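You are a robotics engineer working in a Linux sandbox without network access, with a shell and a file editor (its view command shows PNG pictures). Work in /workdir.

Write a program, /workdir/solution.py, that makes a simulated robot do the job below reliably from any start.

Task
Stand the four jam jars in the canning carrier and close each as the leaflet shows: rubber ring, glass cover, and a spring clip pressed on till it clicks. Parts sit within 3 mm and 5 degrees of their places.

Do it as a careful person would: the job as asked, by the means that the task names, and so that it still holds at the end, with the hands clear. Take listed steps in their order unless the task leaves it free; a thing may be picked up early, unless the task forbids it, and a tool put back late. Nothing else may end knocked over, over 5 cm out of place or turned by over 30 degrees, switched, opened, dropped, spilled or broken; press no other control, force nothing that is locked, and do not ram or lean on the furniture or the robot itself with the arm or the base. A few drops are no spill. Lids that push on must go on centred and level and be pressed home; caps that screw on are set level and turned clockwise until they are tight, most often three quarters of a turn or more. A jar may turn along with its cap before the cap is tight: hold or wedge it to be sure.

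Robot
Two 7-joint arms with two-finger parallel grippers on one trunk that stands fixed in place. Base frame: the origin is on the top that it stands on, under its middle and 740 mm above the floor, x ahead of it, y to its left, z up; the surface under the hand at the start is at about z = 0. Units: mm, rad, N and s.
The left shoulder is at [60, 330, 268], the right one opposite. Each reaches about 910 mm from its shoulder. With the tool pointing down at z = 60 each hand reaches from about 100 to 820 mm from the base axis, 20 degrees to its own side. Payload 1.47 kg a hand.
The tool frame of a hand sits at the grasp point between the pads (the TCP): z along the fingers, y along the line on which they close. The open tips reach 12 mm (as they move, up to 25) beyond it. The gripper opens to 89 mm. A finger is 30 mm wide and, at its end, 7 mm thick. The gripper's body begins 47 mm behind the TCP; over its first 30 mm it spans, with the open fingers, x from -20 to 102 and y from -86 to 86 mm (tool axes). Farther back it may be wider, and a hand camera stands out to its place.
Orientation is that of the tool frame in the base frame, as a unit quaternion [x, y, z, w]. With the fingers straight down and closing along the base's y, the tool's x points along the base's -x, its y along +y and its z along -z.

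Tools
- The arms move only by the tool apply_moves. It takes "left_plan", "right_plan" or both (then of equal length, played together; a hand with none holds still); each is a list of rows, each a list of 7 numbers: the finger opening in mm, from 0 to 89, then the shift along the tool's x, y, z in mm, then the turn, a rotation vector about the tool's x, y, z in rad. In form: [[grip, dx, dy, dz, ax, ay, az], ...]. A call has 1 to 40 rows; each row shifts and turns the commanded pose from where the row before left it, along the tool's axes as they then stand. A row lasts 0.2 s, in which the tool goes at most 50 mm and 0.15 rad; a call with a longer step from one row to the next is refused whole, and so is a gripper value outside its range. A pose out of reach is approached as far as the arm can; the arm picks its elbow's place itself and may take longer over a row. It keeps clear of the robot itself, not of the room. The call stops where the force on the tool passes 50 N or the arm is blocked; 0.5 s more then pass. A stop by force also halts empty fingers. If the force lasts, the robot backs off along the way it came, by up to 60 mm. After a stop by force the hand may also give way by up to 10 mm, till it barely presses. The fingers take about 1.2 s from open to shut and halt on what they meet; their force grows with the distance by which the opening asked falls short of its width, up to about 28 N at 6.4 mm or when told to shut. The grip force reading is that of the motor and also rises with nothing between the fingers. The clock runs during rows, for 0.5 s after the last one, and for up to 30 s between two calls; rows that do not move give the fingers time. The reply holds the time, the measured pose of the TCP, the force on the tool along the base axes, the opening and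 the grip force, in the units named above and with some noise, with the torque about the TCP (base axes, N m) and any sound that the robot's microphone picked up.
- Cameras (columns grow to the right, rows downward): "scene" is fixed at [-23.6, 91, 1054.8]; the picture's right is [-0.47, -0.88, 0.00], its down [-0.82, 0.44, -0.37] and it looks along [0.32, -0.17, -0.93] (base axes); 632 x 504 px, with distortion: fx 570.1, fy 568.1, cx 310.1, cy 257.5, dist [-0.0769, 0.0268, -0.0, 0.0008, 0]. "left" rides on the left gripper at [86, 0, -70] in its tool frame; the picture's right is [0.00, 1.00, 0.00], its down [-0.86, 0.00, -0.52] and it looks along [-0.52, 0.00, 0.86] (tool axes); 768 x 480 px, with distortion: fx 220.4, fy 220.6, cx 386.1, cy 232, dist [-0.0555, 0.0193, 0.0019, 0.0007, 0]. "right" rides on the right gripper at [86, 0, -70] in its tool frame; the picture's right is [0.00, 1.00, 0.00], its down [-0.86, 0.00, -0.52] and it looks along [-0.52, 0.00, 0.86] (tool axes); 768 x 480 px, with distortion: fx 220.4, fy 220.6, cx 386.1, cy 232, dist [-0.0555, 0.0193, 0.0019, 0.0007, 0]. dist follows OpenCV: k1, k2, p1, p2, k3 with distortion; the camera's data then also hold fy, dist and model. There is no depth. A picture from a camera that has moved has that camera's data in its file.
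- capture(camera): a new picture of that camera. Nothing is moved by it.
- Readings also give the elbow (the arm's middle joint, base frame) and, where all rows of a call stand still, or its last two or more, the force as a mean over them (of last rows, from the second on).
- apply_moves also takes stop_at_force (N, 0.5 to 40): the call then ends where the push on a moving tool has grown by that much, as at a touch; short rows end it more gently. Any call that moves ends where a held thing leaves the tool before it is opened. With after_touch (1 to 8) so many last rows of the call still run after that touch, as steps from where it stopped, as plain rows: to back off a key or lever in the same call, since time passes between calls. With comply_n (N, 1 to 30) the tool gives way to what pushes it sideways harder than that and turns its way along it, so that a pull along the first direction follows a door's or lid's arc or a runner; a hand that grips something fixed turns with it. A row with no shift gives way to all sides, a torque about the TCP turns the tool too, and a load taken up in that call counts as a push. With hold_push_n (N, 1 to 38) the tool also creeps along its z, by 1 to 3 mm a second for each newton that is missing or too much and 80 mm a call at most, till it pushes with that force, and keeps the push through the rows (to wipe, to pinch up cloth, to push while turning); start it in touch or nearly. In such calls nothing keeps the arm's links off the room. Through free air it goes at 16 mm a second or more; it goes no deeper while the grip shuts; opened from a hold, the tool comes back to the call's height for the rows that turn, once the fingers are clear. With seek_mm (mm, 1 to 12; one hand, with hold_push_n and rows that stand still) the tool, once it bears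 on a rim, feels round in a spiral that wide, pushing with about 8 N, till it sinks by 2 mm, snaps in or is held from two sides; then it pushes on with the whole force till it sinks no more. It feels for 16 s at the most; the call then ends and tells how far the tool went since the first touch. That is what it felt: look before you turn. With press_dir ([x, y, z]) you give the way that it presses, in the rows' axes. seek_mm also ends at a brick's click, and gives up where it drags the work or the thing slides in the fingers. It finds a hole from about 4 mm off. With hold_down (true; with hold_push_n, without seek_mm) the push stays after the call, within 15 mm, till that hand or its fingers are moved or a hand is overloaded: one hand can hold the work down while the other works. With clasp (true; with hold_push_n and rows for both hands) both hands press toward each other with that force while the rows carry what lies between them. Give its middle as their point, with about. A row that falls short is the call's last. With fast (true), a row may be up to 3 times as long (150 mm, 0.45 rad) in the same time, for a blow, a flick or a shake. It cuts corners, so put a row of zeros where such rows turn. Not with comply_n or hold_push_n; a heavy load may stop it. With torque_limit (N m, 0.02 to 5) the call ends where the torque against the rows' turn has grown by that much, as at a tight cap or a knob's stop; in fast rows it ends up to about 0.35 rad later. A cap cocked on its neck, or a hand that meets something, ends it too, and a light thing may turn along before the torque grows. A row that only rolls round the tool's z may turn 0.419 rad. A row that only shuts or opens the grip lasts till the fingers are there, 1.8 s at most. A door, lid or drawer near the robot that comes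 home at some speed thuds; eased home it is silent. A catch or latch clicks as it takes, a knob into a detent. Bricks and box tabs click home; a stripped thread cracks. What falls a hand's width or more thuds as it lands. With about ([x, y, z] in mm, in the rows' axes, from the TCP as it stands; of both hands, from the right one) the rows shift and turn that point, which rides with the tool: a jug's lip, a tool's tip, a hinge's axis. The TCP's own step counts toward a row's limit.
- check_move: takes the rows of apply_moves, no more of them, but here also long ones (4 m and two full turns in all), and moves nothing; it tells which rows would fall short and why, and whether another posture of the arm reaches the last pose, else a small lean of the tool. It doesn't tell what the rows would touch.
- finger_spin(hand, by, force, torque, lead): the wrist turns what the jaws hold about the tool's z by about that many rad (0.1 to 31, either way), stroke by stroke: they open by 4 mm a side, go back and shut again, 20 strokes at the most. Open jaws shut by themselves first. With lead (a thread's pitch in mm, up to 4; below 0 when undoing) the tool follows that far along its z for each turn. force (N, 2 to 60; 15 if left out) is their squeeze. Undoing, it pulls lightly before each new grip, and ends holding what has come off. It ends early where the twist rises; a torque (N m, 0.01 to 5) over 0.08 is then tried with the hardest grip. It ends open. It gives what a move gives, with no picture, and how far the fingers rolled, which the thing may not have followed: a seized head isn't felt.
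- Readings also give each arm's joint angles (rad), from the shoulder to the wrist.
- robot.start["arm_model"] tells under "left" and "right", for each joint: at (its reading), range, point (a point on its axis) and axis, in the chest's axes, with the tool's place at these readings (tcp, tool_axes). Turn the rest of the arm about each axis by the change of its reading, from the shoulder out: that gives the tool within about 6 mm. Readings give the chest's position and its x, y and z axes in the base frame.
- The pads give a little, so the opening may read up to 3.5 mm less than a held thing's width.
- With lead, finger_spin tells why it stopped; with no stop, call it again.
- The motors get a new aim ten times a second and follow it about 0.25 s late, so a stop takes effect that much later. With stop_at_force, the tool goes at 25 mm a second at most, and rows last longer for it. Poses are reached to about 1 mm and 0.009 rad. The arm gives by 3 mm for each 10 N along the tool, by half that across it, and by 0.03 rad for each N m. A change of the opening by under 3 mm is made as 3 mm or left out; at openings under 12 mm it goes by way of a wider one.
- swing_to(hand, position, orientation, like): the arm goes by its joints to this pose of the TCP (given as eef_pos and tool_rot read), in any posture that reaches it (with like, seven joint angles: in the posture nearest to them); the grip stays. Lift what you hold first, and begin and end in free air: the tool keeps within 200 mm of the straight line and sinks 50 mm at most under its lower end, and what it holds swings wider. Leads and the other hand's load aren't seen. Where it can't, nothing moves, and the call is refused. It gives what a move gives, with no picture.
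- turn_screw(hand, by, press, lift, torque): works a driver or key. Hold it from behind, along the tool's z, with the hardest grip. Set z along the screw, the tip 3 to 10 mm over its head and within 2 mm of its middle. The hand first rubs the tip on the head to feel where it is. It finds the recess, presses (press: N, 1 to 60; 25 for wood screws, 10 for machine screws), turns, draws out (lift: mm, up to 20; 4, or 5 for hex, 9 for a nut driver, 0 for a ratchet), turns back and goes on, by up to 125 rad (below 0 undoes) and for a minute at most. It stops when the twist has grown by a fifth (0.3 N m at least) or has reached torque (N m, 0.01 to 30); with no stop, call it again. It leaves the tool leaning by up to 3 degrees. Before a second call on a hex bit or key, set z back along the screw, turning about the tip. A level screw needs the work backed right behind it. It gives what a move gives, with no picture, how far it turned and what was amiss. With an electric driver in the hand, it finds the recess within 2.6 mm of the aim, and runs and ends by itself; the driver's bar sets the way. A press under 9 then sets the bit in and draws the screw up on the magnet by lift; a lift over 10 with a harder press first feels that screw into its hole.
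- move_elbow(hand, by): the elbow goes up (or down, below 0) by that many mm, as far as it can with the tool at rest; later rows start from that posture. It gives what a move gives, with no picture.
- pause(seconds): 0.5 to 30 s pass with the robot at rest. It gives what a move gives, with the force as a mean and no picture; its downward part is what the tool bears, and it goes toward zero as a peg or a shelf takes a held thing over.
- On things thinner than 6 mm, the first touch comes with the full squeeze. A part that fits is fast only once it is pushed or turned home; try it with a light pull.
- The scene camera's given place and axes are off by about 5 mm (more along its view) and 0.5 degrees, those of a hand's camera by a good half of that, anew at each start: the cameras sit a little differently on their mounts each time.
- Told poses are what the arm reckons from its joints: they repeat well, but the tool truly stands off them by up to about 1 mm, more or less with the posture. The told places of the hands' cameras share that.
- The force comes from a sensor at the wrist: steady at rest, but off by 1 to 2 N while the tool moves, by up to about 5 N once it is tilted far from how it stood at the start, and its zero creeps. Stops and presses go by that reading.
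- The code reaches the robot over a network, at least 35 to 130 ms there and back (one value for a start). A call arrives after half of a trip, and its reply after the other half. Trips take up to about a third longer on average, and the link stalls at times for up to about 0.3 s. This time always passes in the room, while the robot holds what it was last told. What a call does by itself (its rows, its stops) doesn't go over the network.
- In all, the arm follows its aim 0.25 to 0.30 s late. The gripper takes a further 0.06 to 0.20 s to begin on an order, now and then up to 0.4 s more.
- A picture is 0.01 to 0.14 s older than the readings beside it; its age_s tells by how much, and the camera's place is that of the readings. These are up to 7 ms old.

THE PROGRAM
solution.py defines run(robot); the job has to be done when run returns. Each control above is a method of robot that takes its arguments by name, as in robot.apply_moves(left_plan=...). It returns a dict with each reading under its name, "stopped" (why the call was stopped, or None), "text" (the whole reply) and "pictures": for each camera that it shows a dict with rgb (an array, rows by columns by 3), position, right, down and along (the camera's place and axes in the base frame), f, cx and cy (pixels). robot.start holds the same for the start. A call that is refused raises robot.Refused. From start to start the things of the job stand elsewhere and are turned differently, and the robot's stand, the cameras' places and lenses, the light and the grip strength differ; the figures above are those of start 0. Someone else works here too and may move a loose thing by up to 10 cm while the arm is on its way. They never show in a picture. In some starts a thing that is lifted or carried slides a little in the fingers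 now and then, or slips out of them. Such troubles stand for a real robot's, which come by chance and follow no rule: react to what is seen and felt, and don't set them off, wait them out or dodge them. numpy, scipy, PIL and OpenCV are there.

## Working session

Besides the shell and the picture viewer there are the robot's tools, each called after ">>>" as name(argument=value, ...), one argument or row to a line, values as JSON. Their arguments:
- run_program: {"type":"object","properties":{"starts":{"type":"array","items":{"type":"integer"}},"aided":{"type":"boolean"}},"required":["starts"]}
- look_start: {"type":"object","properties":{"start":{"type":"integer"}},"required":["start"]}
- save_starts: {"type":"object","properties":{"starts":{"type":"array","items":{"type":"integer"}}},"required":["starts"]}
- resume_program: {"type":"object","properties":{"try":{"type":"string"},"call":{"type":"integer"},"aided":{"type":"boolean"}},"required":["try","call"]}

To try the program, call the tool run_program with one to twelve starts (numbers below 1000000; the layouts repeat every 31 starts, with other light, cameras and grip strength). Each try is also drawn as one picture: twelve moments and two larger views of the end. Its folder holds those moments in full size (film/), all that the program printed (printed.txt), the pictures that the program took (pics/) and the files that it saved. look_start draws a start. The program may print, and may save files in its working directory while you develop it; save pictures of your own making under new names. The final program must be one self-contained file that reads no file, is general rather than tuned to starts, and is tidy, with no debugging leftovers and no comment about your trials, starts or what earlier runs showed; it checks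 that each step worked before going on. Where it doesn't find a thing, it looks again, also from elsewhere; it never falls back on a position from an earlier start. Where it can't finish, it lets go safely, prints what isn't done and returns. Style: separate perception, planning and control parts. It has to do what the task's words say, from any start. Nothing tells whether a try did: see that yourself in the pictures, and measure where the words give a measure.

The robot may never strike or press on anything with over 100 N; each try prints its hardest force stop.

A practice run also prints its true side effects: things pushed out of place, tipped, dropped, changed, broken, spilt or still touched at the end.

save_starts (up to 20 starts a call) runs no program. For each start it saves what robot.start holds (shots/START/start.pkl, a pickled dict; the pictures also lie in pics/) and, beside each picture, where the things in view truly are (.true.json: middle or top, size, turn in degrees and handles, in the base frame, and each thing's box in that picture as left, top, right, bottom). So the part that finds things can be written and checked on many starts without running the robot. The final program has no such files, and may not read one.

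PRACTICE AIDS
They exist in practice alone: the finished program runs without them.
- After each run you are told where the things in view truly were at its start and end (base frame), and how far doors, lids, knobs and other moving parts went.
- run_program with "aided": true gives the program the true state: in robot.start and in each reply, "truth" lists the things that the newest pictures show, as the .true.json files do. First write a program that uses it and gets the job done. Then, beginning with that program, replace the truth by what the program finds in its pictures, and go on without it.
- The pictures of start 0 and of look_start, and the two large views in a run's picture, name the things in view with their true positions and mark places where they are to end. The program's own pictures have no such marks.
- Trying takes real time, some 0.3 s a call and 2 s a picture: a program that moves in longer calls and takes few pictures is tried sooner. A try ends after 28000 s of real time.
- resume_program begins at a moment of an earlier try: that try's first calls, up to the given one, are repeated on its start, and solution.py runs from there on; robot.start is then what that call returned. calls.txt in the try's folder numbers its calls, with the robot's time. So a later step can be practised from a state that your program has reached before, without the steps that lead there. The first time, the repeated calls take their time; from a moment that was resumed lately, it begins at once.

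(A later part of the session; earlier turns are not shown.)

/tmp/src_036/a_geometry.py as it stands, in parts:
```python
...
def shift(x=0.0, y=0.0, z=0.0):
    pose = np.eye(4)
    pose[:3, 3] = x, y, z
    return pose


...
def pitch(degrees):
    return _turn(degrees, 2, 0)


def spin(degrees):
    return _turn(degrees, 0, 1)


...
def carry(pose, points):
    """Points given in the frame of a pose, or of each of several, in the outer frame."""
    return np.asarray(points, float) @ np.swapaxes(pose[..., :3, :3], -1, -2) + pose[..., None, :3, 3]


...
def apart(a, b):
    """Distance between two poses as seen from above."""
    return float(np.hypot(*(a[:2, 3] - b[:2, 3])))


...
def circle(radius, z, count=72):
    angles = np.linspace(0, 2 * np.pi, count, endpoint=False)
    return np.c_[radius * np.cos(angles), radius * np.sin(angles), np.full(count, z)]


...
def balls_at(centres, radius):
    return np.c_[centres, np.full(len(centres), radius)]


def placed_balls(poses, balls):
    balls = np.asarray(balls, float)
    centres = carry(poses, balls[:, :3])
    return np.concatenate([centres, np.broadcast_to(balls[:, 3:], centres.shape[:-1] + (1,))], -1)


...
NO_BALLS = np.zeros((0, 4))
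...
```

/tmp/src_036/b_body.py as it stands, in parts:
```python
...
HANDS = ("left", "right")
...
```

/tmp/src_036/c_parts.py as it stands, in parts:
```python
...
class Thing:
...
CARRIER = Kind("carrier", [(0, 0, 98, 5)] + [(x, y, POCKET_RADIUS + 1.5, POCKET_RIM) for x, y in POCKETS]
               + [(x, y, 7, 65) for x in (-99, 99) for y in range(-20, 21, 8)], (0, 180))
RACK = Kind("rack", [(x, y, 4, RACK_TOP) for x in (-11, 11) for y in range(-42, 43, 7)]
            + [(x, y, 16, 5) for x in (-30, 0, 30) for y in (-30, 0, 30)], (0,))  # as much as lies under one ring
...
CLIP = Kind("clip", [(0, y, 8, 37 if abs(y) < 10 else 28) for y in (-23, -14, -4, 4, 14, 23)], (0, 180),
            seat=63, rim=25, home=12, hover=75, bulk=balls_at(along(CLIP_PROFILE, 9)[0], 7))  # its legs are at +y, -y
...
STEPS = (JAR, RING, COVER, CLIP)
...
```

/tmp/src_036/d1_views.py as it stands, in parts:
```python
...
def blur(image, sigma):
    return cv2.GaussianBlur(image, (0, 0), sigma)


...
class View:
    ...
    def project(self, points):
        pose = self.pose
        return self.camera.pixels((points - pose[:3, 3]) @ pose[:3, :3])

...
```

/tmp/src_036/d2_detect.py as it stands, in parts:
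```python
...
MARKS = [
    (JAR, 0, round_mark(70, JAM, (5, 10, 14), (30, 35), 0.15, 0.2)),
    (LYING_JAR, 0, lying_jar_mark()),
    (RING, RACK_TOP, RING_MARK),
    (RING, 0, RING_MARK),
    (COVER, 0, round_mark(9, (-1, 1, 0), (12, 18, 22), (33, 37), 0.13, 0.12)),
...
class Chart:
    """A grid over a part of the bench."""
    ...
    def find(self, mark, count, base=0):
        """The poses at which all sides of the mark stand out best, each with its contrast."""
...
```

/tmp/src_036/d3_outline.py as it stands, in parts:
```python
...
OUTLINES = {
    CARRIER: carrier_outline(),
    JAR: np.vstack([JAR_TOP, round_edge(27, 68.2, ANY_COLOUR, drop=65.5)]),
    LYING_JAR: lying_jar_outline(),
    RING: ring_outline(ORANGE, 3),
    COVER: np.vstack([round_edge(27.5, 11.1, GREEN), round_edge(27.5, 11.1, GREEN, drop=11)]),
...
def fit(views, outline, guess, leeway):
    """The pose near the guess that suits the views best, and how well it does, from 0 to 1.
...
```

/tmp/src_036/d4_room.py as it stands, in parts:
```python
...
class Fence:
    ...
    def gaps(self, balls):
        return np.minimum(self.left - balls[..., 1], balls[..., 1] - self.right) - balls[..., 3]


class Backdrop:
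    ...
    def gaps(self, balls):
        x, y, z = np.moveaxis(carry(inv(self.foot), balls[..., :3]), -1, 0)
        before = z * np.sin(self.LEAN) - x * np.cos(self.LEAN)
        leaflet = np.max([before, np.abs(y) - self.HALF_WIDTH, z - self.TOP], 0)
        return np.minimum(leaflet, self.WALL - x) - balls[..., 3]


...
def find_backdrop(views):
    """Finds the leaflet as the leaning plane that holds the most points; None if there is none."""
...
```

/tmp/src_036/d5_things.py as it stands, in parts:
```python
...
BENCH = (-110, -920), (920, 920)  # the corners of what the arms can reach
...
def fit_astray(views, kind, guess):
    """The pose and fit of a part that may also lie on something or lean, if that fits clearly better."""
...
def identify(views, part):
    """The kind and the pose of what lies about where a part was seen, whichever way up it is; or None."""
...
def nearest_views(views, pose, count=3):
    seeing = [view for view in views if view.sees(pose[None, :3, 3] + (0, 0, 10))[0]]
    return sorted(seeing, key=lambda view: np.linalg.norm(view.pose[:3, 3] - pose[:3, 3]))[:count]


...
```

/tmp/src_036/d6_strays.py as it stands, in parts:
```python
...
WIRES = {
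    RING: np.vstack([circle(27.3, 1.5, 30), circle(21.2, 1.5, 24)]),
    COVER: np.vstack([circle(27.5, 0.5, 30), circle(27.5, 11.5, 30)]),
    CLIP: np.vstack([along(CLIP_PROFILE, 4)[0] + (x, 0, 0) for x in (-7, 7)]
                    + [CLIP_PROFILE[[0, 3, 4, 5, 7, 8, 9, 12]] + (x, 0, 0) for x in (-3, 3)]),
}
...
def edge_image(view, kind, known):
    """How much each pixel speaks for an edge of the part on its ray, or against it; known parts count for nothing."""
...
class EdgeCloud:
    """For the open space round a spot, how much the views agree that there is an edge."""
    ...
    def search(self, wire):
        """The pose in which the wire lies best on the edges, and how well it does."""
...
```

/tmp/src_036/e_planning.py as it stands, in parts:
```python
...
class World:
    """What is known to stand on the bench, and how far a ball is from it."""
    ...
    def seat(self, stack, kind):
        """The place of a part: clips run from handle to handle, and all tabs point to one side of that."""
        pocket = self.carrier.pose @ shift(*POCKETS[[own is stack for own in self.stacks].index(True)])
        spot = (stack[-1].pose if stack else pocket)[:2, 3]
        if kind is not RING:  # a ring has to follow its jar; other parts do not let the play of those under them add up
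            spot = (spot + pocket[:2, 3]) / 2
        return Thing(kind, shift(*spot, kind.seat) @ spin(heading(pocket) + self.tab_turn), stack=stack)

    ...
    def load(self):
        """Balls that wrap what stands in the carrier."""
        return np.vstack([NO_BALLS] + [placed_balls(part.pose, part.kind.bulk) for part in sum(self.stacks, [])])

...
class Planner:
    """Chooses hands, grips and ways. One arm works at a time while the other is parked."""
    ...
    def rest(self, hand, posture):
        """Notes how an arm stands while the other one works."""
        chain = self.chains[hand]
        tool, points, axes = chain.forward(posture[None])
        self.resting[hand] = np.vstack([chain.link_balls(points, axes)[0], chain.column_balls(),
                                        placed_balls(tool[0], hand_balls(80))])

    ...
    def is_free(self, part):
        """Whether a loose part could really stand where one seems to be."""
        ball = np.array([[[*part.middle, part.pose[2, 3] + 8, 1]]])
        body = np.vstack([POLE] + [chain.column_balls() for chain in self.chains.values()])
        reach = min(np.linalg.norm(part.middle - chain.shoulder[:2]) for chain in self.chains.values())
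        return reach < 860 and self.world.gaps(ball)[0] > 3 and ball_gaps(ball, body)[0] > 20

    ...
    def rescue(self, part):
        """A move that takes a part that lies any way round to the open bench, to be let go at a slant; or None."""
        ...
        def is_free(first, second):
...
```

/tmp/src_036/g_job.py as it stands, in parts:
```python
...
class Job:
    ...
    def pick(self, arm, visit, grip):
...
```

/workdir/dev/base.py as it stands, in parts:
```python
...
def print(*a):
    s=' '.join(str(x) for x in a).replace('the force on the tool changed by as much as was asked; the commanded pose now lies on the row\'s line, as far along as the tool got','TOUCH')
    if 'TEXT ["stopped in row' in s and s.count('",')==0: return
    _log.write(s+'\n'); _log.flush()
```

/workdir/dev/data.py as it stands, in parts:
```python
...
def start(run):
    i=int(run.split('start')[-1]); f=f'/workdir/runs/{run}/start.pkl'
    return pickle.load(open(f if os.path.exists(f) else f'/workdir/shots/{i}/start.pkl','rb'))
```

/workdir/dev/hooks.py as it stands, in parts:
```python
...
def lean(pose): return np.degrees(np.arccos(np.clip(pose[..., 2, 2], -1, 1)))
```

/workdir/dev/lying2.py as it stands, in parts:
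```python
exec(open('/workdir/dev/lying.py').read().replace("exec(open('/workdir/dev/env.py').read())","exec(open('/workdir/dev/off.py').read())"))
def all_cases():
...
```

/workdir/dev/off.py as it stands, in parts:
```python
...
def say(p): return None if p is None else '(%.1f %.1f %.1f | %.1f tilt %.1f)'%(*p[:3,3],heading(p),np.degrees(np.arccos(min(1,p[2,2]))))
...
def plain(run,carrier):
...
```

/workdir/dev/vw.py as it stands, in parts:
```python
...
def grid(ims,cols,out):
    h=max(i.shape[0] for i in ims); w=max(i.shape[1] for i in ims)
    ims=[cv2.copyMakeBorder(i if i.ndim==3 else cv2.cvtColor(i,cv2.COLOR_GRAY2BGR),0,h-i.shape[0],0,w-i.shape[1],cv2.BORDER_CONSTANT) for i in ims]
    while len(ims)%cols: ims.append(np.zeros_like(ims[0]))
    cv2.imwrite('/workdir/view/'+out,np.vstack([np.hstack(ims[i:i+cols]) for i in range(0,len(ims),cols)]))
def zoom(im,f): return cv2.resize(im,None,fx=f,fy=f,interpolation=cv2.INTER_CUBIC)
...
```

```bash
cd /workdir; cat src/d2_detect.py src/d6_strays.py; grep -n "" runs/036_start229/calls.txt | sed -n 670,684p
```

```text
# ---- finding things: many views are laid over each other on a plane at the thing's height

JAM = (0.15, -1, 0.7)


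@dataclass
class Mark:
    """How a kind of thing stands out: its colour at spots on it exceeds that at spots around it."""
    height: float
    colour: tuple  # weights of red, green and blue
    sides: list  # for each side of the thing, the spots on it and those around it
    turns: tuple
    least: float
    sure: float = np.inf  # how well the thing's outline must fit from afar to leave no doubt


def round_mark(height, colour, on, around, least, sure=np.inf):
    def quarter(radii, number):
        return np.vstack([circle(radius, 0, 48)[12 * number:12 * number + 12, :2] for radius in radii])
    return Mark(height, colour, [(quarter(on, side), quarter(around, side)) for side in range(4)], (0,), least, sure)


def lying_jar_mark():
    on = np.array([(x, y) for x in range(-28, 29, 4) for y in (-12, 0, 12)], float)
    beside_it, past_it = along([(-28, 40), (28, 40)])[0], along([(52, -15), (52, 15)])[0]
    sides = [(on, way * around) for around in (beside_it, past_it) for way in (1, -1)]
    return Mark(35, JAM, sides, tuple(range(0, 180, 10)), 0.17)


def lying_clip_mark():
    sides = []
    for corners in ([(-3, 29), (-26, 29)], [(-26, 29), (-26, 11), (-35, 8), (-36, 0)]):
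        points, directions = along(corners)
        aside = 11 * directions[:, ::-1] * [1, -1]
        sides += [(points * [1, side], np.vstack([points - aside, points + aside]) * [1, side]) for side in (1, -1)]
    return Mark(7, (-1, 0, 0.3), sides, tuple(range(0, 360, 10)), 0.05, 0.07)


def standing_clip_mark(height):
    sides = []
    for low, high in ((-27, -14), (14, 27)):
        points, _ = along([(0, low), (0, high)])
        sides.append((np.vstack([points + (x, 0) for x in (-3, 0, 3)]),
                      np.vstack([points + (x, 0) for x in (-17, 17)])))
    return Mark(height, (-1, 0, 1), sides, tuple(range(0, 180, 10)), 0.15)


# Kind, the height at which it stands, and its mark.
CARRIER_MARK = round_mark(5, (-1, 0, 1), (70, 80, 90), (108, 115), 0.15)
RING_MARK = round_mark(2, (1, -1, 0), (23, 25), (12, 36), 0.15, 0.16)
MARKS = [
    (JAR, 0, round_mark(70, JAM, (5, 10, 14), (30, 35), 0.15, 0.2)),
    (LYING_JAR, 0, lying_jar_mark()),
    (RING, RACK_TOP, RING_MARK),
    (RING, 0, RING_MARK),
    (COVER, 0, round_mark(9, (-1, 1, 0), (12, 18, 22), (33, 37), 0.13, 0.12)),
    (LYING_CLIP, 0, lying_clip_mark()),
    (CLIP, 0, standing_clip_mark(28)),
    (UPTURNED_CLIP, 0, standing_clip_mark(10)),
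]


class Chart:
    """A grid over a part of the bench."""
    STEP = 2.5

    def __init__(self, views, low, high):
        self.views, self.low = views, np.array(low, float)
        self.grid = np.stack(np.meshgrid(*(np.arange(a, b, self.STEP) for a, b in zip(low, high)), indexing="ij"), -1)

    def layer(self, height):
        """The colours on a plane, as they differ from the bench's; nearer views count for more."""
        points = np.dstack([self.grid, np.full(self.grid.shape[:2], height)]).astype(np.float32)
        total, weights = np.zeros(points.shape, np.float32), np.zeros(points.shape[:2], np.float32)
        for view in self.views:
            seen = view.sees(points)
            weight = (400 / np.linalg.norm(points[seen] - view.pose[:3, 3], axis=1)) ** 4
            total[seen] += weight[:, None] * (lookup(view.log, view.project(points[seen])) - view.camera.bench_colour)
            weights[seen] += weight
        nearest_seen = ndimage.distance_transform_edt(weights == 0, return_distances=False, return_indices=True)
        return (total / np.maximum(weights, 1e-9)[..., None])[tuple(nearest_seen)]

    def kernel(self, on, around, turn):
        half = int(np.linalg.norm(around, axis=1).max() / self.STEP) + 2
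        kernel = np.zeros((2 * half + 1, 2 * half + 1), np.float32)
        for spots, sign in ((on, 1), (around, -1)):
            cells = np.round(spots @ spin(turn)[:2, :2].T / self.STEP).astype(int) + half
            np.add.at(kernel, tuple(cells.T), sign / len(spots))
        return kernel

    def find(self, mark, count, base=0):
        """The poses at which all sides of the mark stand out best, each with its contrast."""
        image = blur(self.layer(base + mark.height) @ np.float32(mark.colour), 0.6)
        scores = np.array([np.min([cv2.filter2D(image, -1, self.kernel(on, around, turn))
                                   for on, around in mark.sides], 0) for turn in mark.turns])
        best, found = np.pad(scores.max(0)[12:-12, 12:-12], 12), []
        while len(found) < count and best.max() > mark.least:
            cell = np.unravel_index(best.argmax(), best.shape)
            turn = mark.turns[scores[:, cell[0], cell[1]].argmax()]
            found.append((shift(*self.grid[cell], base) @ spin(turn), best[cell]))
            best[np.linalg.norm(self.grid - self.grid[cell], axis=2) < 45] = 0
        return found


def learn_bench_colour(views):
    """Notes the colour that the bench has in each camera that took the views."""
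    points = np.array([(x, y, 0) for x in range(150, 500, 10) for y in range(-350, 351, 10)], float)
    for camera in {view.camera for view in views}:
        camera.bench_colour = np.median(np.vstack([lookup(view.log, view.project(points[view.sees(points)]))
                                                   for view in views if view.camera is camera]), 0)


# ---- finding a part that has fallen among other things and may lie any way round

WIRES = {
    RING: np.vstack([circle(27.3, 1.5, 30), circle(21.2, 1.5, 24)]),
    COVER: np.vstack([circle(27.5, 0.5, 30), circle(27.5, 11.5, 30)]),
    CLIP: np.vstack([along(CLIP_PROFILE, 4)[0] + (x, 0, 0) for x in (-7, 7)]
                    + [CLIP_PROFILE[[0, 3, 4, 5, 7, 8, 9, 12]] + (x, 0, 0) for x in (-3, 3)]),
}
HUES = {RING: (1.25, -0.62, -0.62), COVER: (-6, 12, -6)}  # scaled so that the part exceeds the bench by 1 or more


def edge_image(view, kind, known):
    """How much each pixel speaks for an edge of the part on its ray, or against it; known parts count for nothing."""
    if kind in HUES:
        likeness = np.clip(2 * blur((view.log - view.camera.bench_colour) @ np.float32(HUES[kind]), 0.7) - 0.5, 0, 1)
        likeness = blur(cv2.morphologyEx(likeness, cv2.MORPH_CLOSE, np.ones((3, 3))), 1.2)
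        image = np.interp(likeness, (0, 0.5, 1), (-0.6, 1, 0.3)).astype(np.float32)
    else:
        without_holes = cv2.morphologyEx(blur(view.brightness, 0.7), cv2.MORPH_CLOSE,
                                         cv2.getStructuringElement(cv2.MORPH_ELLIPSE, (7, 7)))
        slope = np.hypot(*np.gradient(without_holes))
        edges = blur(slope / (slope + 0.03), 1)
        image = 2 * (edges - blur(edges, 6))
    return np.where(view.covered_by(known), np.minimum(image, 0), image)


class EdgeCloud:
    """For the open space round a spot, how much the views agree that there is an edge."""
    STEP = 2.0

    def __init__(self, views, images, spot, gaps):
        self.low = np.r_[spot - 140, -10]
        self.grid = self.low + self.STEP * np.stack(np.indices((141, 141, 76), np.float32), -1)
        total, count = np.zeros((2, *self.grid.shape[:3]), np.float32)
        for view, image in zip(views, images):
            seen = view.sees(self.grid)
            total += seen * lookup(image, view.project(self.grid))
            count += seen
        room = np.array([gaps(balls_at(layer.reshape(-1, 3), 0)[:, None]) for layer in self.grid])
        room = np.minimum(room.reshape(count.shape), self.grid[..., 2] + 1)
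        self.evidence = np.minimum(total / (count + 1), np.interp(room, (-6, -1, 1), (-1, 0, 1))).astype(np.float32)

    def search(self, wire):
        """The pose in which the wire lies best on the edges, and how well it does."""
        dice = np.random.default_rng(0)

        def judge(poses, evidence):
            cells = np.moveaxis((carry(poses, wire) - self.low) / self.STEP, -1, 0)
            return ndimage.map_coordinates(evidence, cells, order=1, cval=-0.3).mean(-1)

        coarse = ndimage.gaussian_filter(ndimage.maximum_filter(self.evidence, 3), 0.8)
        anchors = self.grid.reshape(-1, 3)[dice.choice(np.argsort(self.evidence, None)[-6000:], 150000)]
        poses = np.tile(np.eye(4), (len(anchors), 1, 1))
        poses[:, :3, :3] = Rotation.from_quat(dice.normal(size=(len(anchors), 4))).as_matrix()
        poses[:, :3, 3] = anchors - (poses[:, :3, :3] @ dice.choice(wire, len(anchors))[..., None])[..., 0]
        for keep, stride, evidence in ((1500, 3, coarse), (300, 1.5, coarse),
                                       (100, 1, self.evidence), (10, 0.4, self.evidence)):
            poses = poses[np.argsort(judge(poses, evidence))[-keep:]]
            for _ in range(8):
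                steps = stride * dice.normal(size=(keep * 12, 6)) * [1, 1, 1, 2, 2, 2]
                steps[::12] = 0
                tries = poses[:, None] @ nudges(steps).reshape(keep, 12, 4, 4)
                scores = judge(tries, evidence)
                poses = tries[np.arange(keep), scores.argmax(1)]
        return poses[scores.max(1).argmax()], scores.max()


def find_stray(views, kind, world):
    """A part that lies in or by the carrier and is not among the known ones, or None."""
    known = np.vstack([NO_BALLS] + [placed_balls(part.pose, part.kind.bulk) for part in world.things()
                                    if part.kind.name == kind.name])
    cloud = EdgeCloud(views, [edge_image(view, kind, known) for view in views], world.carrier.middle, world.gaps)
    pose, score = cloud.search(WIRES[kind])
    return Thing(kind, pose) if score > 0.165 else None
670:670 819.4 s apply_moves
671:671 821.2 s apply_moves
672:672 826.0 s swing_to
673:673 827.0 s apply_moves
674:674 827.1 s capture
675:675 829.4 s swing_to
676:676 830.4 s apply_moves
677:677 830.5 s capture
678:678 833.3 s swing_to
679:679 834.3 s apply_moves
680:680 834.4 s capture
681:681 836.4 s swing_to
682:682 837.4 s apply_moves
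683:683 837.5 s capture
684:684 839.7 s swing_to
```

```bash
cd /workdir; sed -n 655,672p runs/036_start229/calls.txt | tr '\n' ';'; cat > /tmp/t42.py <<'E'
exec(open('/workdir/dev/off.py').read())
r=plain('036_start229',(267,-157,18))
st=pickle.load(open('/workdir/shots/229/start.pkl','rb'))
w=World(); p=Planner(st,w)
for h in HANDS: p.rest(h,p.parking[h][1])
S=[r.V(n) for n in r.N[:12]]
w.room=find_backdrop(S); print('foot',say(w.room.foot))
w.carrier=Thing(CARRIER,r.carrier)
V=[r.V(n) for n in (845,849,852)]
ov=[r.V(n) for n in r.N if 701<=n<=738]; cl=[r.V(n) for n in r.N if 788<=n<=839]
for name,views in (('ov',ov),('ov+cl',ov+cl)):
    ch=Chart(views,*BENCH)
    for kind,base,mark in MARKS:
        if kind.name=='clip':
            for i,(pose,c) in enumerate(ch.find(mark,20,base)):
                if apart(pose,shift(570,-325))<70:
                    t=Thing(kind,pose); print(name,[k for k in ('CLIP','LYING_CLIP','UPTURNED_CLIP') if globals()[k] is kind],i,say(pose),round(c,3),'free',p.is_free(t),w.gaps(np.array([[[*t.middle,8,1]]])), fit(nearest_views(views,pose),OUTLINES[kind],pose,(12,12,0,0,0,20))[1])
                    part=t
                    g,s=fit_astray(V,kind,pose); print('   astray',say(g),s, identify(V,t))
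pickle.dump((w.room.foot,),open('/tmp/229.pkl','wb'))
E
python3 /tmp/t42.py
```

```text
655 804.0 s apply_moves;656 804.0 s capture;657 806.1 s swing_to;658 807.1 s apply_moves;659 807.2 s capture;660 809.2 s swing_to;661 810.2 s apply_moves;662 810.3 s capture;663 812.5 s swing_to;664 813.5 s apply_moves;665 813.6 s capture;666 815.3 s swing_to;667 816.4 s apply_moves;668 816.5 s capture;669 818.3 s swing_to;670 819.4 s apply_moves;671 821.2 s apply_moves;672 826.0 s swing_to;foot (586.8 -211.1 0.0 | 0.3 tilt 0.0)
ov ['CLIP'] 9 (582.5 -335.0 0.0 | 0.0 tilt 0.0) 0.272 free False [2.08] 0.13597098202175564
   astray (597.9 -340.5 4.1 | -11.2 tilt 1.9) 0.29335281843979427 None
ov ['UPTURNED_CLIP'] 16 (592.5 -340.0 0.0 | 0.0 tilt 0.0) 0.262 free False [-6.68] 0.19522986580531812
   astray (597.1 -336.2 0.0 | -12.5 tilt 0.0) 0.2660832273554357 None
ov+cl ['LYING_CLIP'] 3 (590.0 -307.5 0.0 | 60.0 tilt 0.0) 0.098 free True [3.35] 0.04266003656849744
   astray (586.0 -298.9 1.3 | 62.2 tilt 0.0) 0.05712296813726425 None
ov+cl ['LYING_CLIP'] 13 (635.0 -335.0 0.0 | -10.0 tilt 0.0) 0.073 free False [-28.49] 0.0126447711193237
   astray (632.6 -334.9 12.1 | 0.2 tilt 0.0) 0.06954806153733217 None
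ov+cl ['CLIP'] 1 (582.5 -332.5 0.0 | 0.0 tilt 0.0) 0.265 free False [2.07] 0.1603654628859626
   astray (598.3 -340.9 3.7 | -11.2 tilt 0.0) 0.2918038464917077 None
ov+cl ['CLIP'] 15 (585.0 -377.5 0.0 | 0.0 tilt 0.0) 0.177 free False [0.06] 0.1458495071244734
   astray (596.5 -378.8 0.0 | -6.8 tilt 0.0) 0.19840723587045894 None
ov+cl ['CLIP'] 18 (585.0 -282.5 0.0 | 0.0 tilt 0.0) 0.172 free False [-0.33] 0.15385866421844008
   astray (589.6 -287.8 -1.4 | 20.8 tilt 0.0) 0.22860804200172424 None
ov+cl ['UPTURNED_CLIP'] 2 (592.5 -342.5 0.0 | 0.0 tilt 0.0) 0.273 free False [-6.67] 0.2303787567482413
   astray (598.6 -341.8 9.7 | 11.9 tilt 2.9) 0.2994959408712221 None
```

```bash
cd /workdir; cat > /tmp/t43.py <<'E'
exec(open('/tmp/t42.py').read().split("V=[r.V")[0])
w.rack=[Thing(RACK,shift(x,y)@spin(0)) for x,y in ((283,-371),(284,-445),(374,-355),(375,-438))]
for i in range(4):
    for k in STEPS[:3+(i<3)]: w.stacks[i].append(w.seat(w.stacks[i],k))
for spot,ns in (((492,-313),(845,849,852,1196,1199,1364,1367)),((492,-313),(1196,1199,1094,1097,1193)),((500,-100),(1193,1196,1164,1167,1134,1190)),((400,-480),(1199,1202,1097,1100,1094))):
    V=[r.V(n) for n in ns]; t=time.time()
    cloud=EdgeCloud(V,[edge_image(v,CLIP,NO_BALLS) for v in V],np.array(spot),w.gaps)
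    pose,score=cloud.search(WIRES[CLIP]); print(spot,say(pose),score,time.time()-t,flush=True)
    if ns[0]==845:
        m=p.rescue(Thing(CLIP,pose)); print(m and (m.hand,m.grip.width,m.cost,180-lean(m.pick.hover)),time.time()-t)
        ims=[]
        for v in V[:4]:
            im=v.bgr.copy(); px=v.project(carry(pose,WIRES[CLIP])); c=px.mean(0); im=zoom(cv2.getRectSubPix(im,(100,100),tuple(map(float,c))),4)
            for q in px: cv2.circle(im,tuple(int(a) for a in (q-c+50)*4),1,(0,0,255),-1)
            ims.append(im)
        grid(ims,4,'/workdir/view/a.png')
E
python3 /tmp/t43.py
```

```text
foot (586.8 -211.1 0.0 | 0.3 tilt 0.0)
(492, -313) (404.7 -360.4 37.6 | 179.9 tilt 130.0) 0.21840978 15.117652654647827Traceback (most recent call last):
  File "/tmp/t43.py", line 10, in <module>
    m=p.rescue(Thing(CLIP,pose)); print(m and (m.hand,m.grip.width,m.cost,180-lean(m.pick.hover)),time.time()-t)
  File "<string>", line 1594, in rescue
  File "<string>", line 1523, in bench_places
  File "<string>", line 1512, in free_spots
  File "<string>", line 1250, in remoteness
  File "scipy/spatial/_qhull.pyx", line 2492, in scipy.spatial._qhull.ConvexHull.__init__
  File "scipy/spatial/_qhull.pyx", line 356, in scipy.spatial._qhull._Qhull.__init__
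scipy.spatial._qhull.QhullError: QH6214 qhull input error: not enough points(2) to construct initial simplex (need 3)

While executing:  | qhull i Qt
Options selected for Qhull 2020.2.r 2020/08/31:
  run-id 453567598  incidence  Qtriangulate  _pre-merge  _zero-centrum
  _maxoutside  0
```

View /workdir/view/a.png

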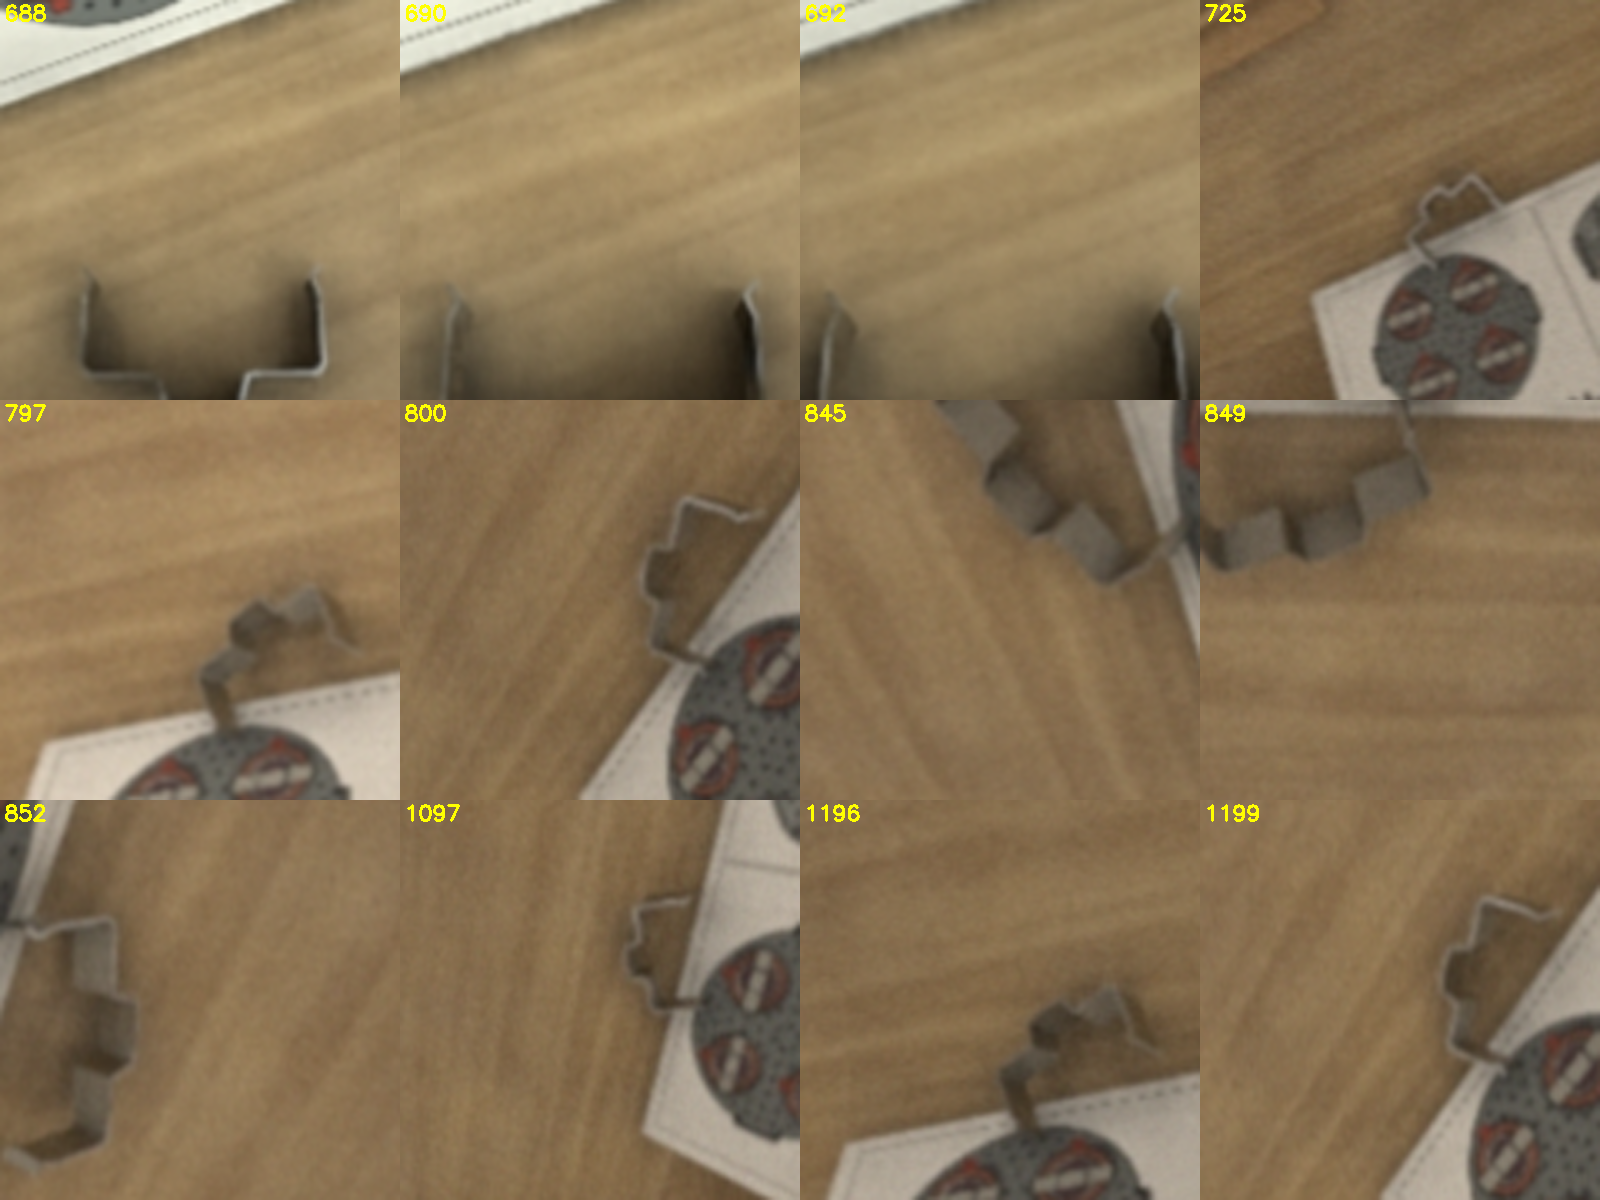

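```bash
cd /workdir; sed -n '/^class View/,/^def search_carrier/p' src/d1_views.py | head -90; ls runs/*/stray*.pkl | wc -l; ls runs/*/stray*.pkl | head -50 | tr '\n' ' '; ls dev
```

```text
class View:
    """A picture, with the balls of the robot that stand in its way."""

    def __init__(self, picture, camera, in_the_way):
        self.camera, self.told = camera, told_pose(picture)
        self.log = np.log(picture["rgb"].astype(np.float32) + 6)
        self.brightness = self.log.mean(2)
        self.free_depth = self._depth_of(in_the_way)

    def _depth_of(self, balls):
        centres = carry(inv(self.pose), balls[:, :3]).astype(np.float32)
        radii = (1.1 * balls[:, 3] + 1).astype(np.float32)
        depth = np.full(self.camera.coarse_rays.shape[:2], 1e4, np.float32)
        for centre, radius in zip(centres, radii):
            if centre @ centre > 45 ** 2:
                along = self.camera.coarse_rays @ centre
                np.minimum(depth, along, out=depth, where=(along > 0) & (centre @ centre - along ** 2 < radius ** 2))
        return depth

    def past(self, balls):
        """The same view with these balls in its way as well."""
        view = copy.copy(self)
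        view.free_depth = np.minimum(self.free_depth, self._depth_of(balls))
        return view

    def covered_by(self, balls):
        """The pixels in which these balls would show."""
        return cv2.resize(self._depth_of(balls), tuple(self.camera.size), interpolation=cv2.INTER_NEAREST) < 1e4

    def silhouette(self, points):
        """For each pixel, how much of it the convex body with these corners would fill."""
        corners = cv2.convexHull(np.int32(np.round(16 * self.project(points))))
        return cv2.fillConvexPoly(np.zeros(self.brightness.shape, np.uint8), corners, 255, cv2.LINE_AA, 4) / 255

    @property
    def pose(self):
        return self.told @ self.camera.correction

    @property
    def tool(self):
        return self.told @ inv(self.camera.mount)

    def project(self, points):
        pose = self.pose
        return self.camera.pixels((points - pose[:3, 3]) @ pose[:3, :3])

    def sees(self, points):
        pixels = self.project(points)
        inside = ((pixels > 3) & (pixels < self.camera.size - 4)).all(-1)
        return inside & (np.linalg.norm(points - self.pose[:3, 3], axis=-1)
                         < lookup(self.free_depth, pixels / self.camera.COARSE))


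# ---- the carrier, whose pattern of holes also serves to calibrate the hands' cameras

HOLES = np.vstack([circle(94.5 * (0.16 * ring - 0.04 - 0.02 * (ring == 6)), 5.8, 6 * ring) for ring in range(1, 7)])


def dot_image(view):
    return blur(view.brightness, 3) - blur(view.brightness, 1.3)


def dots(view):
    """The middles of small dark spots."""
    image = dot_image(view)
    rows, columns = np.nonzero(((image == cv2.dilate(image, np.ones((5, 5)))) & (image > 0.04))[1:-1, 1:-1])
    rows, columns = rows + 1, columns + 1
    peak = image[rows, columns]

    def offset(before, after):
        return 0.5 * (before - after) / (before + after - 2 * peak - 1e-9)

    return np.c_[columns + offset(image[rows, columns - 1], image[rows, columns + 1]),
                 rows + offset(image[rows - 1, columns], image[rows + 1, columns])]


def open_holes(view, carrier):
    """Those holes of the carrier that no pocket's wall hides."""
    holes, eye = carry(carrier, HOLES), carry(inv(carrier), view.pose[None, :3, 3])[0]
    rises = np.linspace(0, POCKET_RIM - 5, 8)[:, None, None] / (eye[2] - HOLES[:, 2:])
    sight = (HOLES + rises * (eye - HOLES))[..., None, :2]
    from_wall = np.abs(np.linalg.norm(sight - POCKETS, axis=-1) - POCKET_RADIUS)
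    return HOLES[(from_wall > 5).all((0, 2)) & view.sees(holes)]


def search_carrier(view, guess, reach, turns):
54
runs/026_start118/stray189.pkl runs/026_start118/stray246.pkl runs/026_start118/stray319.pkl runs/026_start118/stray410.pkl runs/026_start118/stray488.pkl runs/026_start120/stray207.pkl runs/026_start120/stray314.pkl runs/026_start120/stray380.pkl runs/026_start121/stray173.pkl runs/026_start121/stray282.pkl runs/026_start121/stray359.pkl runs/026_start124/stray120.pkl runs/026_start124/stray179.pkl runs/026_start124/stray222.pkl runs/026_start124/stray242.pkl runs/026_start124/stray292.pkl runs/026_start128/stray126.pkl runs/026_start128/stray146.pkl runs/026_start128/stray209.pkl runs/026_start128/stray245.pkl runs/026_start129/stray130.pkl runs/026_start129/stray173.pkl runs/026_start130/stray151.pkl runs/026_start130/stray199.pkl runs/026_start130/stray247.pkl runs/026_start130/stray286.pkl runs/026_start130/stray87.pkl runs/027_start134/stray115.pkl runs/027_start134/stray158.pkl runs/027_start134/stray194.pkl runs/027_start134/stray230.pkl runs/027_start134/stray95.pkl runs/027_start135/stray156.pkl runs/027_start135/stray205.pkl runs/027_start135/stray260.pkl runs/027_start135/stray339.pkl runs/027_start135/stray401.pkl runs/027_start135/stray424.pkl runs/027_start135/stray475.pkl runs/027_start135/stray521.pkl runs/027_start135/stray560.pkl runs/027_start135/stray599.pkl runs/027_start136/stray102.pkl runs/027_start136/stray141.pkl runs/027_start136/stray180.pkl runs/027_start136/stray219.pkl runs/029_start157/stray249.pkl runs/029_start157/stray285.pkl runs/029_start157/stray321.pkl runs/029_start157/stray357.pkl base.py
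bench.py
bias.py
cal0.pkl
cal0.py
collect.py
data.py
drop_plan.txt
drops.py
ends.py
env.py
ex1.py
ex10.py
ex11.py
ex2.py
ex3.py
ex4.py
ex5.py
ex6.py
ex7.py
ex8.py
ex9.py
ex_ring.py
ex_topple.py
geo0.py
hooks.py
jolts.py
kin0.py
lint.py
live.py
lying.py
lying2.py
nudg.py
off.py
ov.py
ov2.py
plain.py
pp.py
probe.py
refit.py
rings.py
rings2.py
score.py
seated.py
show.py
simplan.py
simring.py
slides.py
slips.py
slips2.py
spd.py
strays.py
sub.py
t1.py
t_70.py
t_85.py
t_bias.py
t_cal.py
t_carr.py
t_cov.py
t_det.py
t_early.py
t_fit.py
t_hand.py
t_id.py
t_id2.py
t_insp.py
t_jar.py
t_park.py
t_park2.py
t_ph.py
t_ph2.py
t_pinch.py
t_pinch2.py
t_present.py
t_ref.py
t_ref2.py
t_rescue.py
t_rim.py
t_sclip.py
t_see.py
t_self.py
t_self2.py
t_self3.py
t_self4.py
t_sign.py
t_stock.py
t_stray.py
t_tab.py
t_turn.py
t_up.py
tl.py
topple_starts.txt
undef.py
vw.py
why.py
```

```bash
cd /workdir; cat dev/t_stray.py dev/strays.py; cat > /tmp/t44.py <<'E'
exec(open('/tmp/t42.py').read().split("V=[r.V")[0])
w.rack=[Thing(RACK,shift(x,y)@spin(0)) for x,y in ((283,-371),(284,-445),(374,-355),(375,-438))]
w.on_bench+=[(500,-500),(500,400),(100,-500)]
for i in range(4):
    for k in STEPS[:3+(i<3)]: w.stacks[i].append(w.seat(w.stacks[i],k))
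B=Backdrop
sheet=placed_balls(w.room.foot@pitch(np.degrees(B.LEAN)),balls_at([(0,y,z) for y in np.arange(-204,205,12) for z in np.arange(6,300,12)],8))
known=np.vstack([sheet,w.load()])
def img(v):
    im=edge_image(v,CLIP,known)
    grey=blur((v.log-v.camera.bench_colour)@np.float32([-1,0,1]),0.7)
    gate=np.clip(cv2.dilate(grey,np.ones((9,9)))/0.25,0,1)
    return np.minimum(im,im*gate),gate
ims=[]
for n in (845,852,1196,1199):
    v=r.V(n); a,g=img(v); ims+=[v.bgr,cv2.cvtColor(np.uint8(np.clip(128+200*a,0,255)),cv2.COLOR_GRAY2BGR)]
grid(ims,2,'/workdir/view/a.png')
for spot,ns in (((492,-313),(845,849,852,1196,1199,1364,1367)),((492,-313),(1196,1199,1094,1097,1193)),((500,-100),(1193,1196,1164,1167,1134,1190)),((400,-480),(1199,1202,1097,1100,1094))):
    V=[r.V(n) for n in ns]; t=time.time()
    cloud=EdgeCloud(V,[img(v)[0] for v in V],np.array(spot),w.gaps)
    pose,score=cloud.search(WIRES[CLIP]); print(spot,say(pose),score,time.time()-t,flush=True)
    if ns[0]==845:
        m=p.rescue(Thing(CLIP,pose)); print(m and (m.hand,m.grip.width,m.cost,180-lean(m.pick.hover)),time.time()-t)
        ims=[]
        for v in V[:4]:
            im=v.bgr.copy(); px=v.project(carry(pose,WIRES[CLIP])); c=px.mean(0); im=zoom(cv2.getRectSubPix(im,(100,100),tuple(map(float,c))),4)
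            for q in px: cv2.circle(im,tuple(int(a) for a in (q-c+50)*4),1,(0,0,255),-1)
            ims.append(im)
        grid(ims,4,'/workdir/view/b.png')
E
python3 /tmp/t44.py
```

```text
"t_stray.py run kind a-b : search offline in the views a..b"
exec(open('/workdir/dev/env.py').read())
def _centre(kind,pose): return carry(pose,[{JAR:(0,0,37.5),RING:(0,0,1.5),COVER:(0,0,6),CLIP:(0,0,18.5)}[kind]])[0]
def world_of(T):
    w=World(); C=[t for t in T if 'carrier' in t['name']][0]; w.carrier=from_truth(C)
    for st,p in zip(w.stacks,POCKETS):
        c=(w.carrier.pose@shift(*p))[:2,3]
        for k,n,z in ((JAR,'jam',43),(RING,'sealing',75),(COVER,'cover',82),(CLIP,'clip',82)):
            S=[t for t in T if n in t['name'] and abs(t['centre'][2]-z)<2 and np.linalg.norm(t['centre'][:2]-c)<8 and t['tilt']<4]
            if not S: break
            if k is JAR: c=np.array(S[0]['centre'][:2])
            if k is RING: w.tab_turn=90 if (inv(w.carrier.pose)@[*S[0]['centre'][:2],0,1])[1]<(inv(w.carrier.pose)@[*c,0,1])[1] else 270
            st.append(Thing(k,shift(*c,k.seat)@spin(heading(w.carrier.pose)+w.tab_turn),stack=st))
    return w
def search(run,kind,lo,hi,show=True):
    X=Run(run); R=[r for r in X.R if lo<=r['n']<=hi]; T=list({(t['name'],tuple(t['centre'])):t for r in R for t in r['truth']}.values()); w=world_of(T)
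    V=[X.view(r).past(w.load()) for r in R]; t0=time.time()
    learn_bench_colour(X.views('survey')[:12]); t0=time.time()
    known=np.vstack([NO_BALLS]+[placed_balls(p.pose,p.kind.bulk) for p in w.things()+[from_truth(t) for t in T if t['tilt']<3 and t['centre'][2]<18] if p and p.kind is kind])
    wire=WIRES[kind]; cloud=EdgeCloud(V,[edge_image(v,kind,known) for v in V],w.carrier.middle,w.gaps); t1=time.time(); pose,s=cloud.search(wire)
    t=min([t for t in T if {'ring':'sealing'}.get(kind.name,kind.name) in t['name']],key=lambda t:np.linalg.norm(t['centre']-_centre(kind,pose)))
    print(run,kind.name,len(V),'score %.2f'%s,'err',_centre(kind,pose)-t['centre'],'lean %.0f'%lean(pose),t['tilt'],t['centre'],'time %.0f %.0f'%(t1-t0,time.time()-t1),flush=True)
    ims=[]
    for v in V:
        P=v.project(carry(pose,wire)); c=P.mean(0).round(); im=zoom(cv2.getRectSubPix(v.bgr,(111,111),tuple(map(float,c))),2)
        for p in (P-c+55.5)*2-0.5: cv2.circle(im,(int(p[0]*16),int(p[1]*16)),12,(0,255,255),-1,cv2.LINE_AA,4)
        ims.append(im)
    return ims,pose,w,X
if sys.argv[0].endswith('t_stray.py'):
    ims=[]
    for i in range(1,len(sys.argv),3): ims+=search(sys.argv[i],globals()[sys.argv[i+1].upper()],*map(int,sys.argv[i+2].split('-')))[0][:6]
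    grid(ims,6,'a.png')
"strays: load the rescue views of a run"
exec(open('/workdir/dev/env.py').read())
def load(run,n):
    X=Run(run); S=pickle.load(open(f'/workdir/runs/{run}/stray{n}.pkl','rb')); w=X.w; w.room=None
    w.carrier=Thing(CARRIER,S['carrier']); K={k.name:k for k in STEPS}
    for st,s in zip(w.stacks,S['stacks']): st+=[Thing(K[k],p,stack=st) for k,p in s]
    w.loose=[Thing(globals()[k],p) for k,p,st in S['loose'] if not st]
    R=X.R[n-S['nv']:n]; learn_bench_colour(X.views('survey')[:12]); V=[X.view(r) for r in R]
    T=list({(t['name'],tuple(t['centre'])):t for r in R for t in r['truth']}.values())
    w.rack=[Thing(RACK,from_truth(t).pose@shift(z=-15)) for t in {(t['name'],tuple(t['centre'])):t for r in X.R[:12] for t in r['truth']}.values() if 'sealing' in t['name']]
    w.on_bench+=[t.middle for t in w.things()]+[t.middle for t in X.truth()]
    key={'ring':'seal'}.get(S['kind'],S['kind'])
    lost=[t for t in T if key in t['name'] and np.linalg.norm(t['centre'][:2]-w.carrier.middle)<150 and not(t['tilt']<3 and t['centre'][2]>70)]
    return X,w,K[S['kind']],V,lost
CASES=[('026_start118',189),('026_start120',207),('026_start121',282),('026_start129',173),('026_start130',199)]
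if sys.argv[0].endswith('strays.py'):
    ims=[]
    for run,n in CASES[int(sys.argv[1]):int(sys.argv[2])]:
        X,w,kind,V,lost=load(run,n); print(run,[(t['centre'],t['yaw'],t['tilt']) for t in lost])
        for v in V[::2]:
            c=v.project(np.array([t['centre'] for t in lost],float)).mean(0).round() if lost else v.project(w.carrier.pose[None,:3,3])[0].round()
            im=zoom(cv2.getRectSubPix(v.bgr,(161,141),tuple(map(float,c))),2); ims.append((255*(im/255.)**0.7).astype(np.uint8))
    grid(ims,4,'a.png')
foot (586.8 -211.1 0.0 | 0.3 tilt 0.0)
(492, -313) (581.7 -302.0 25.6 | -156.0 tilt 123.1) 0.12457526 15.39579963684082
('right', 3, np.float64(3.49582310811795), np.float64(3.988167259689675)) 18.749077558517456
(492, -313) (585.6 -304.0 18.5 | -34.1 tilt 101.7) 0.14656606 19.83128833770752
(500, -100) (404.5 -114.4 43.3 | 99.3 tilt 91.3) 0.028188396 18.475539445877075
(400, -480) (509.8 -568.7 33.7 | -1.4 tilt 52.6) 0.0708131 18.155606985092163
```

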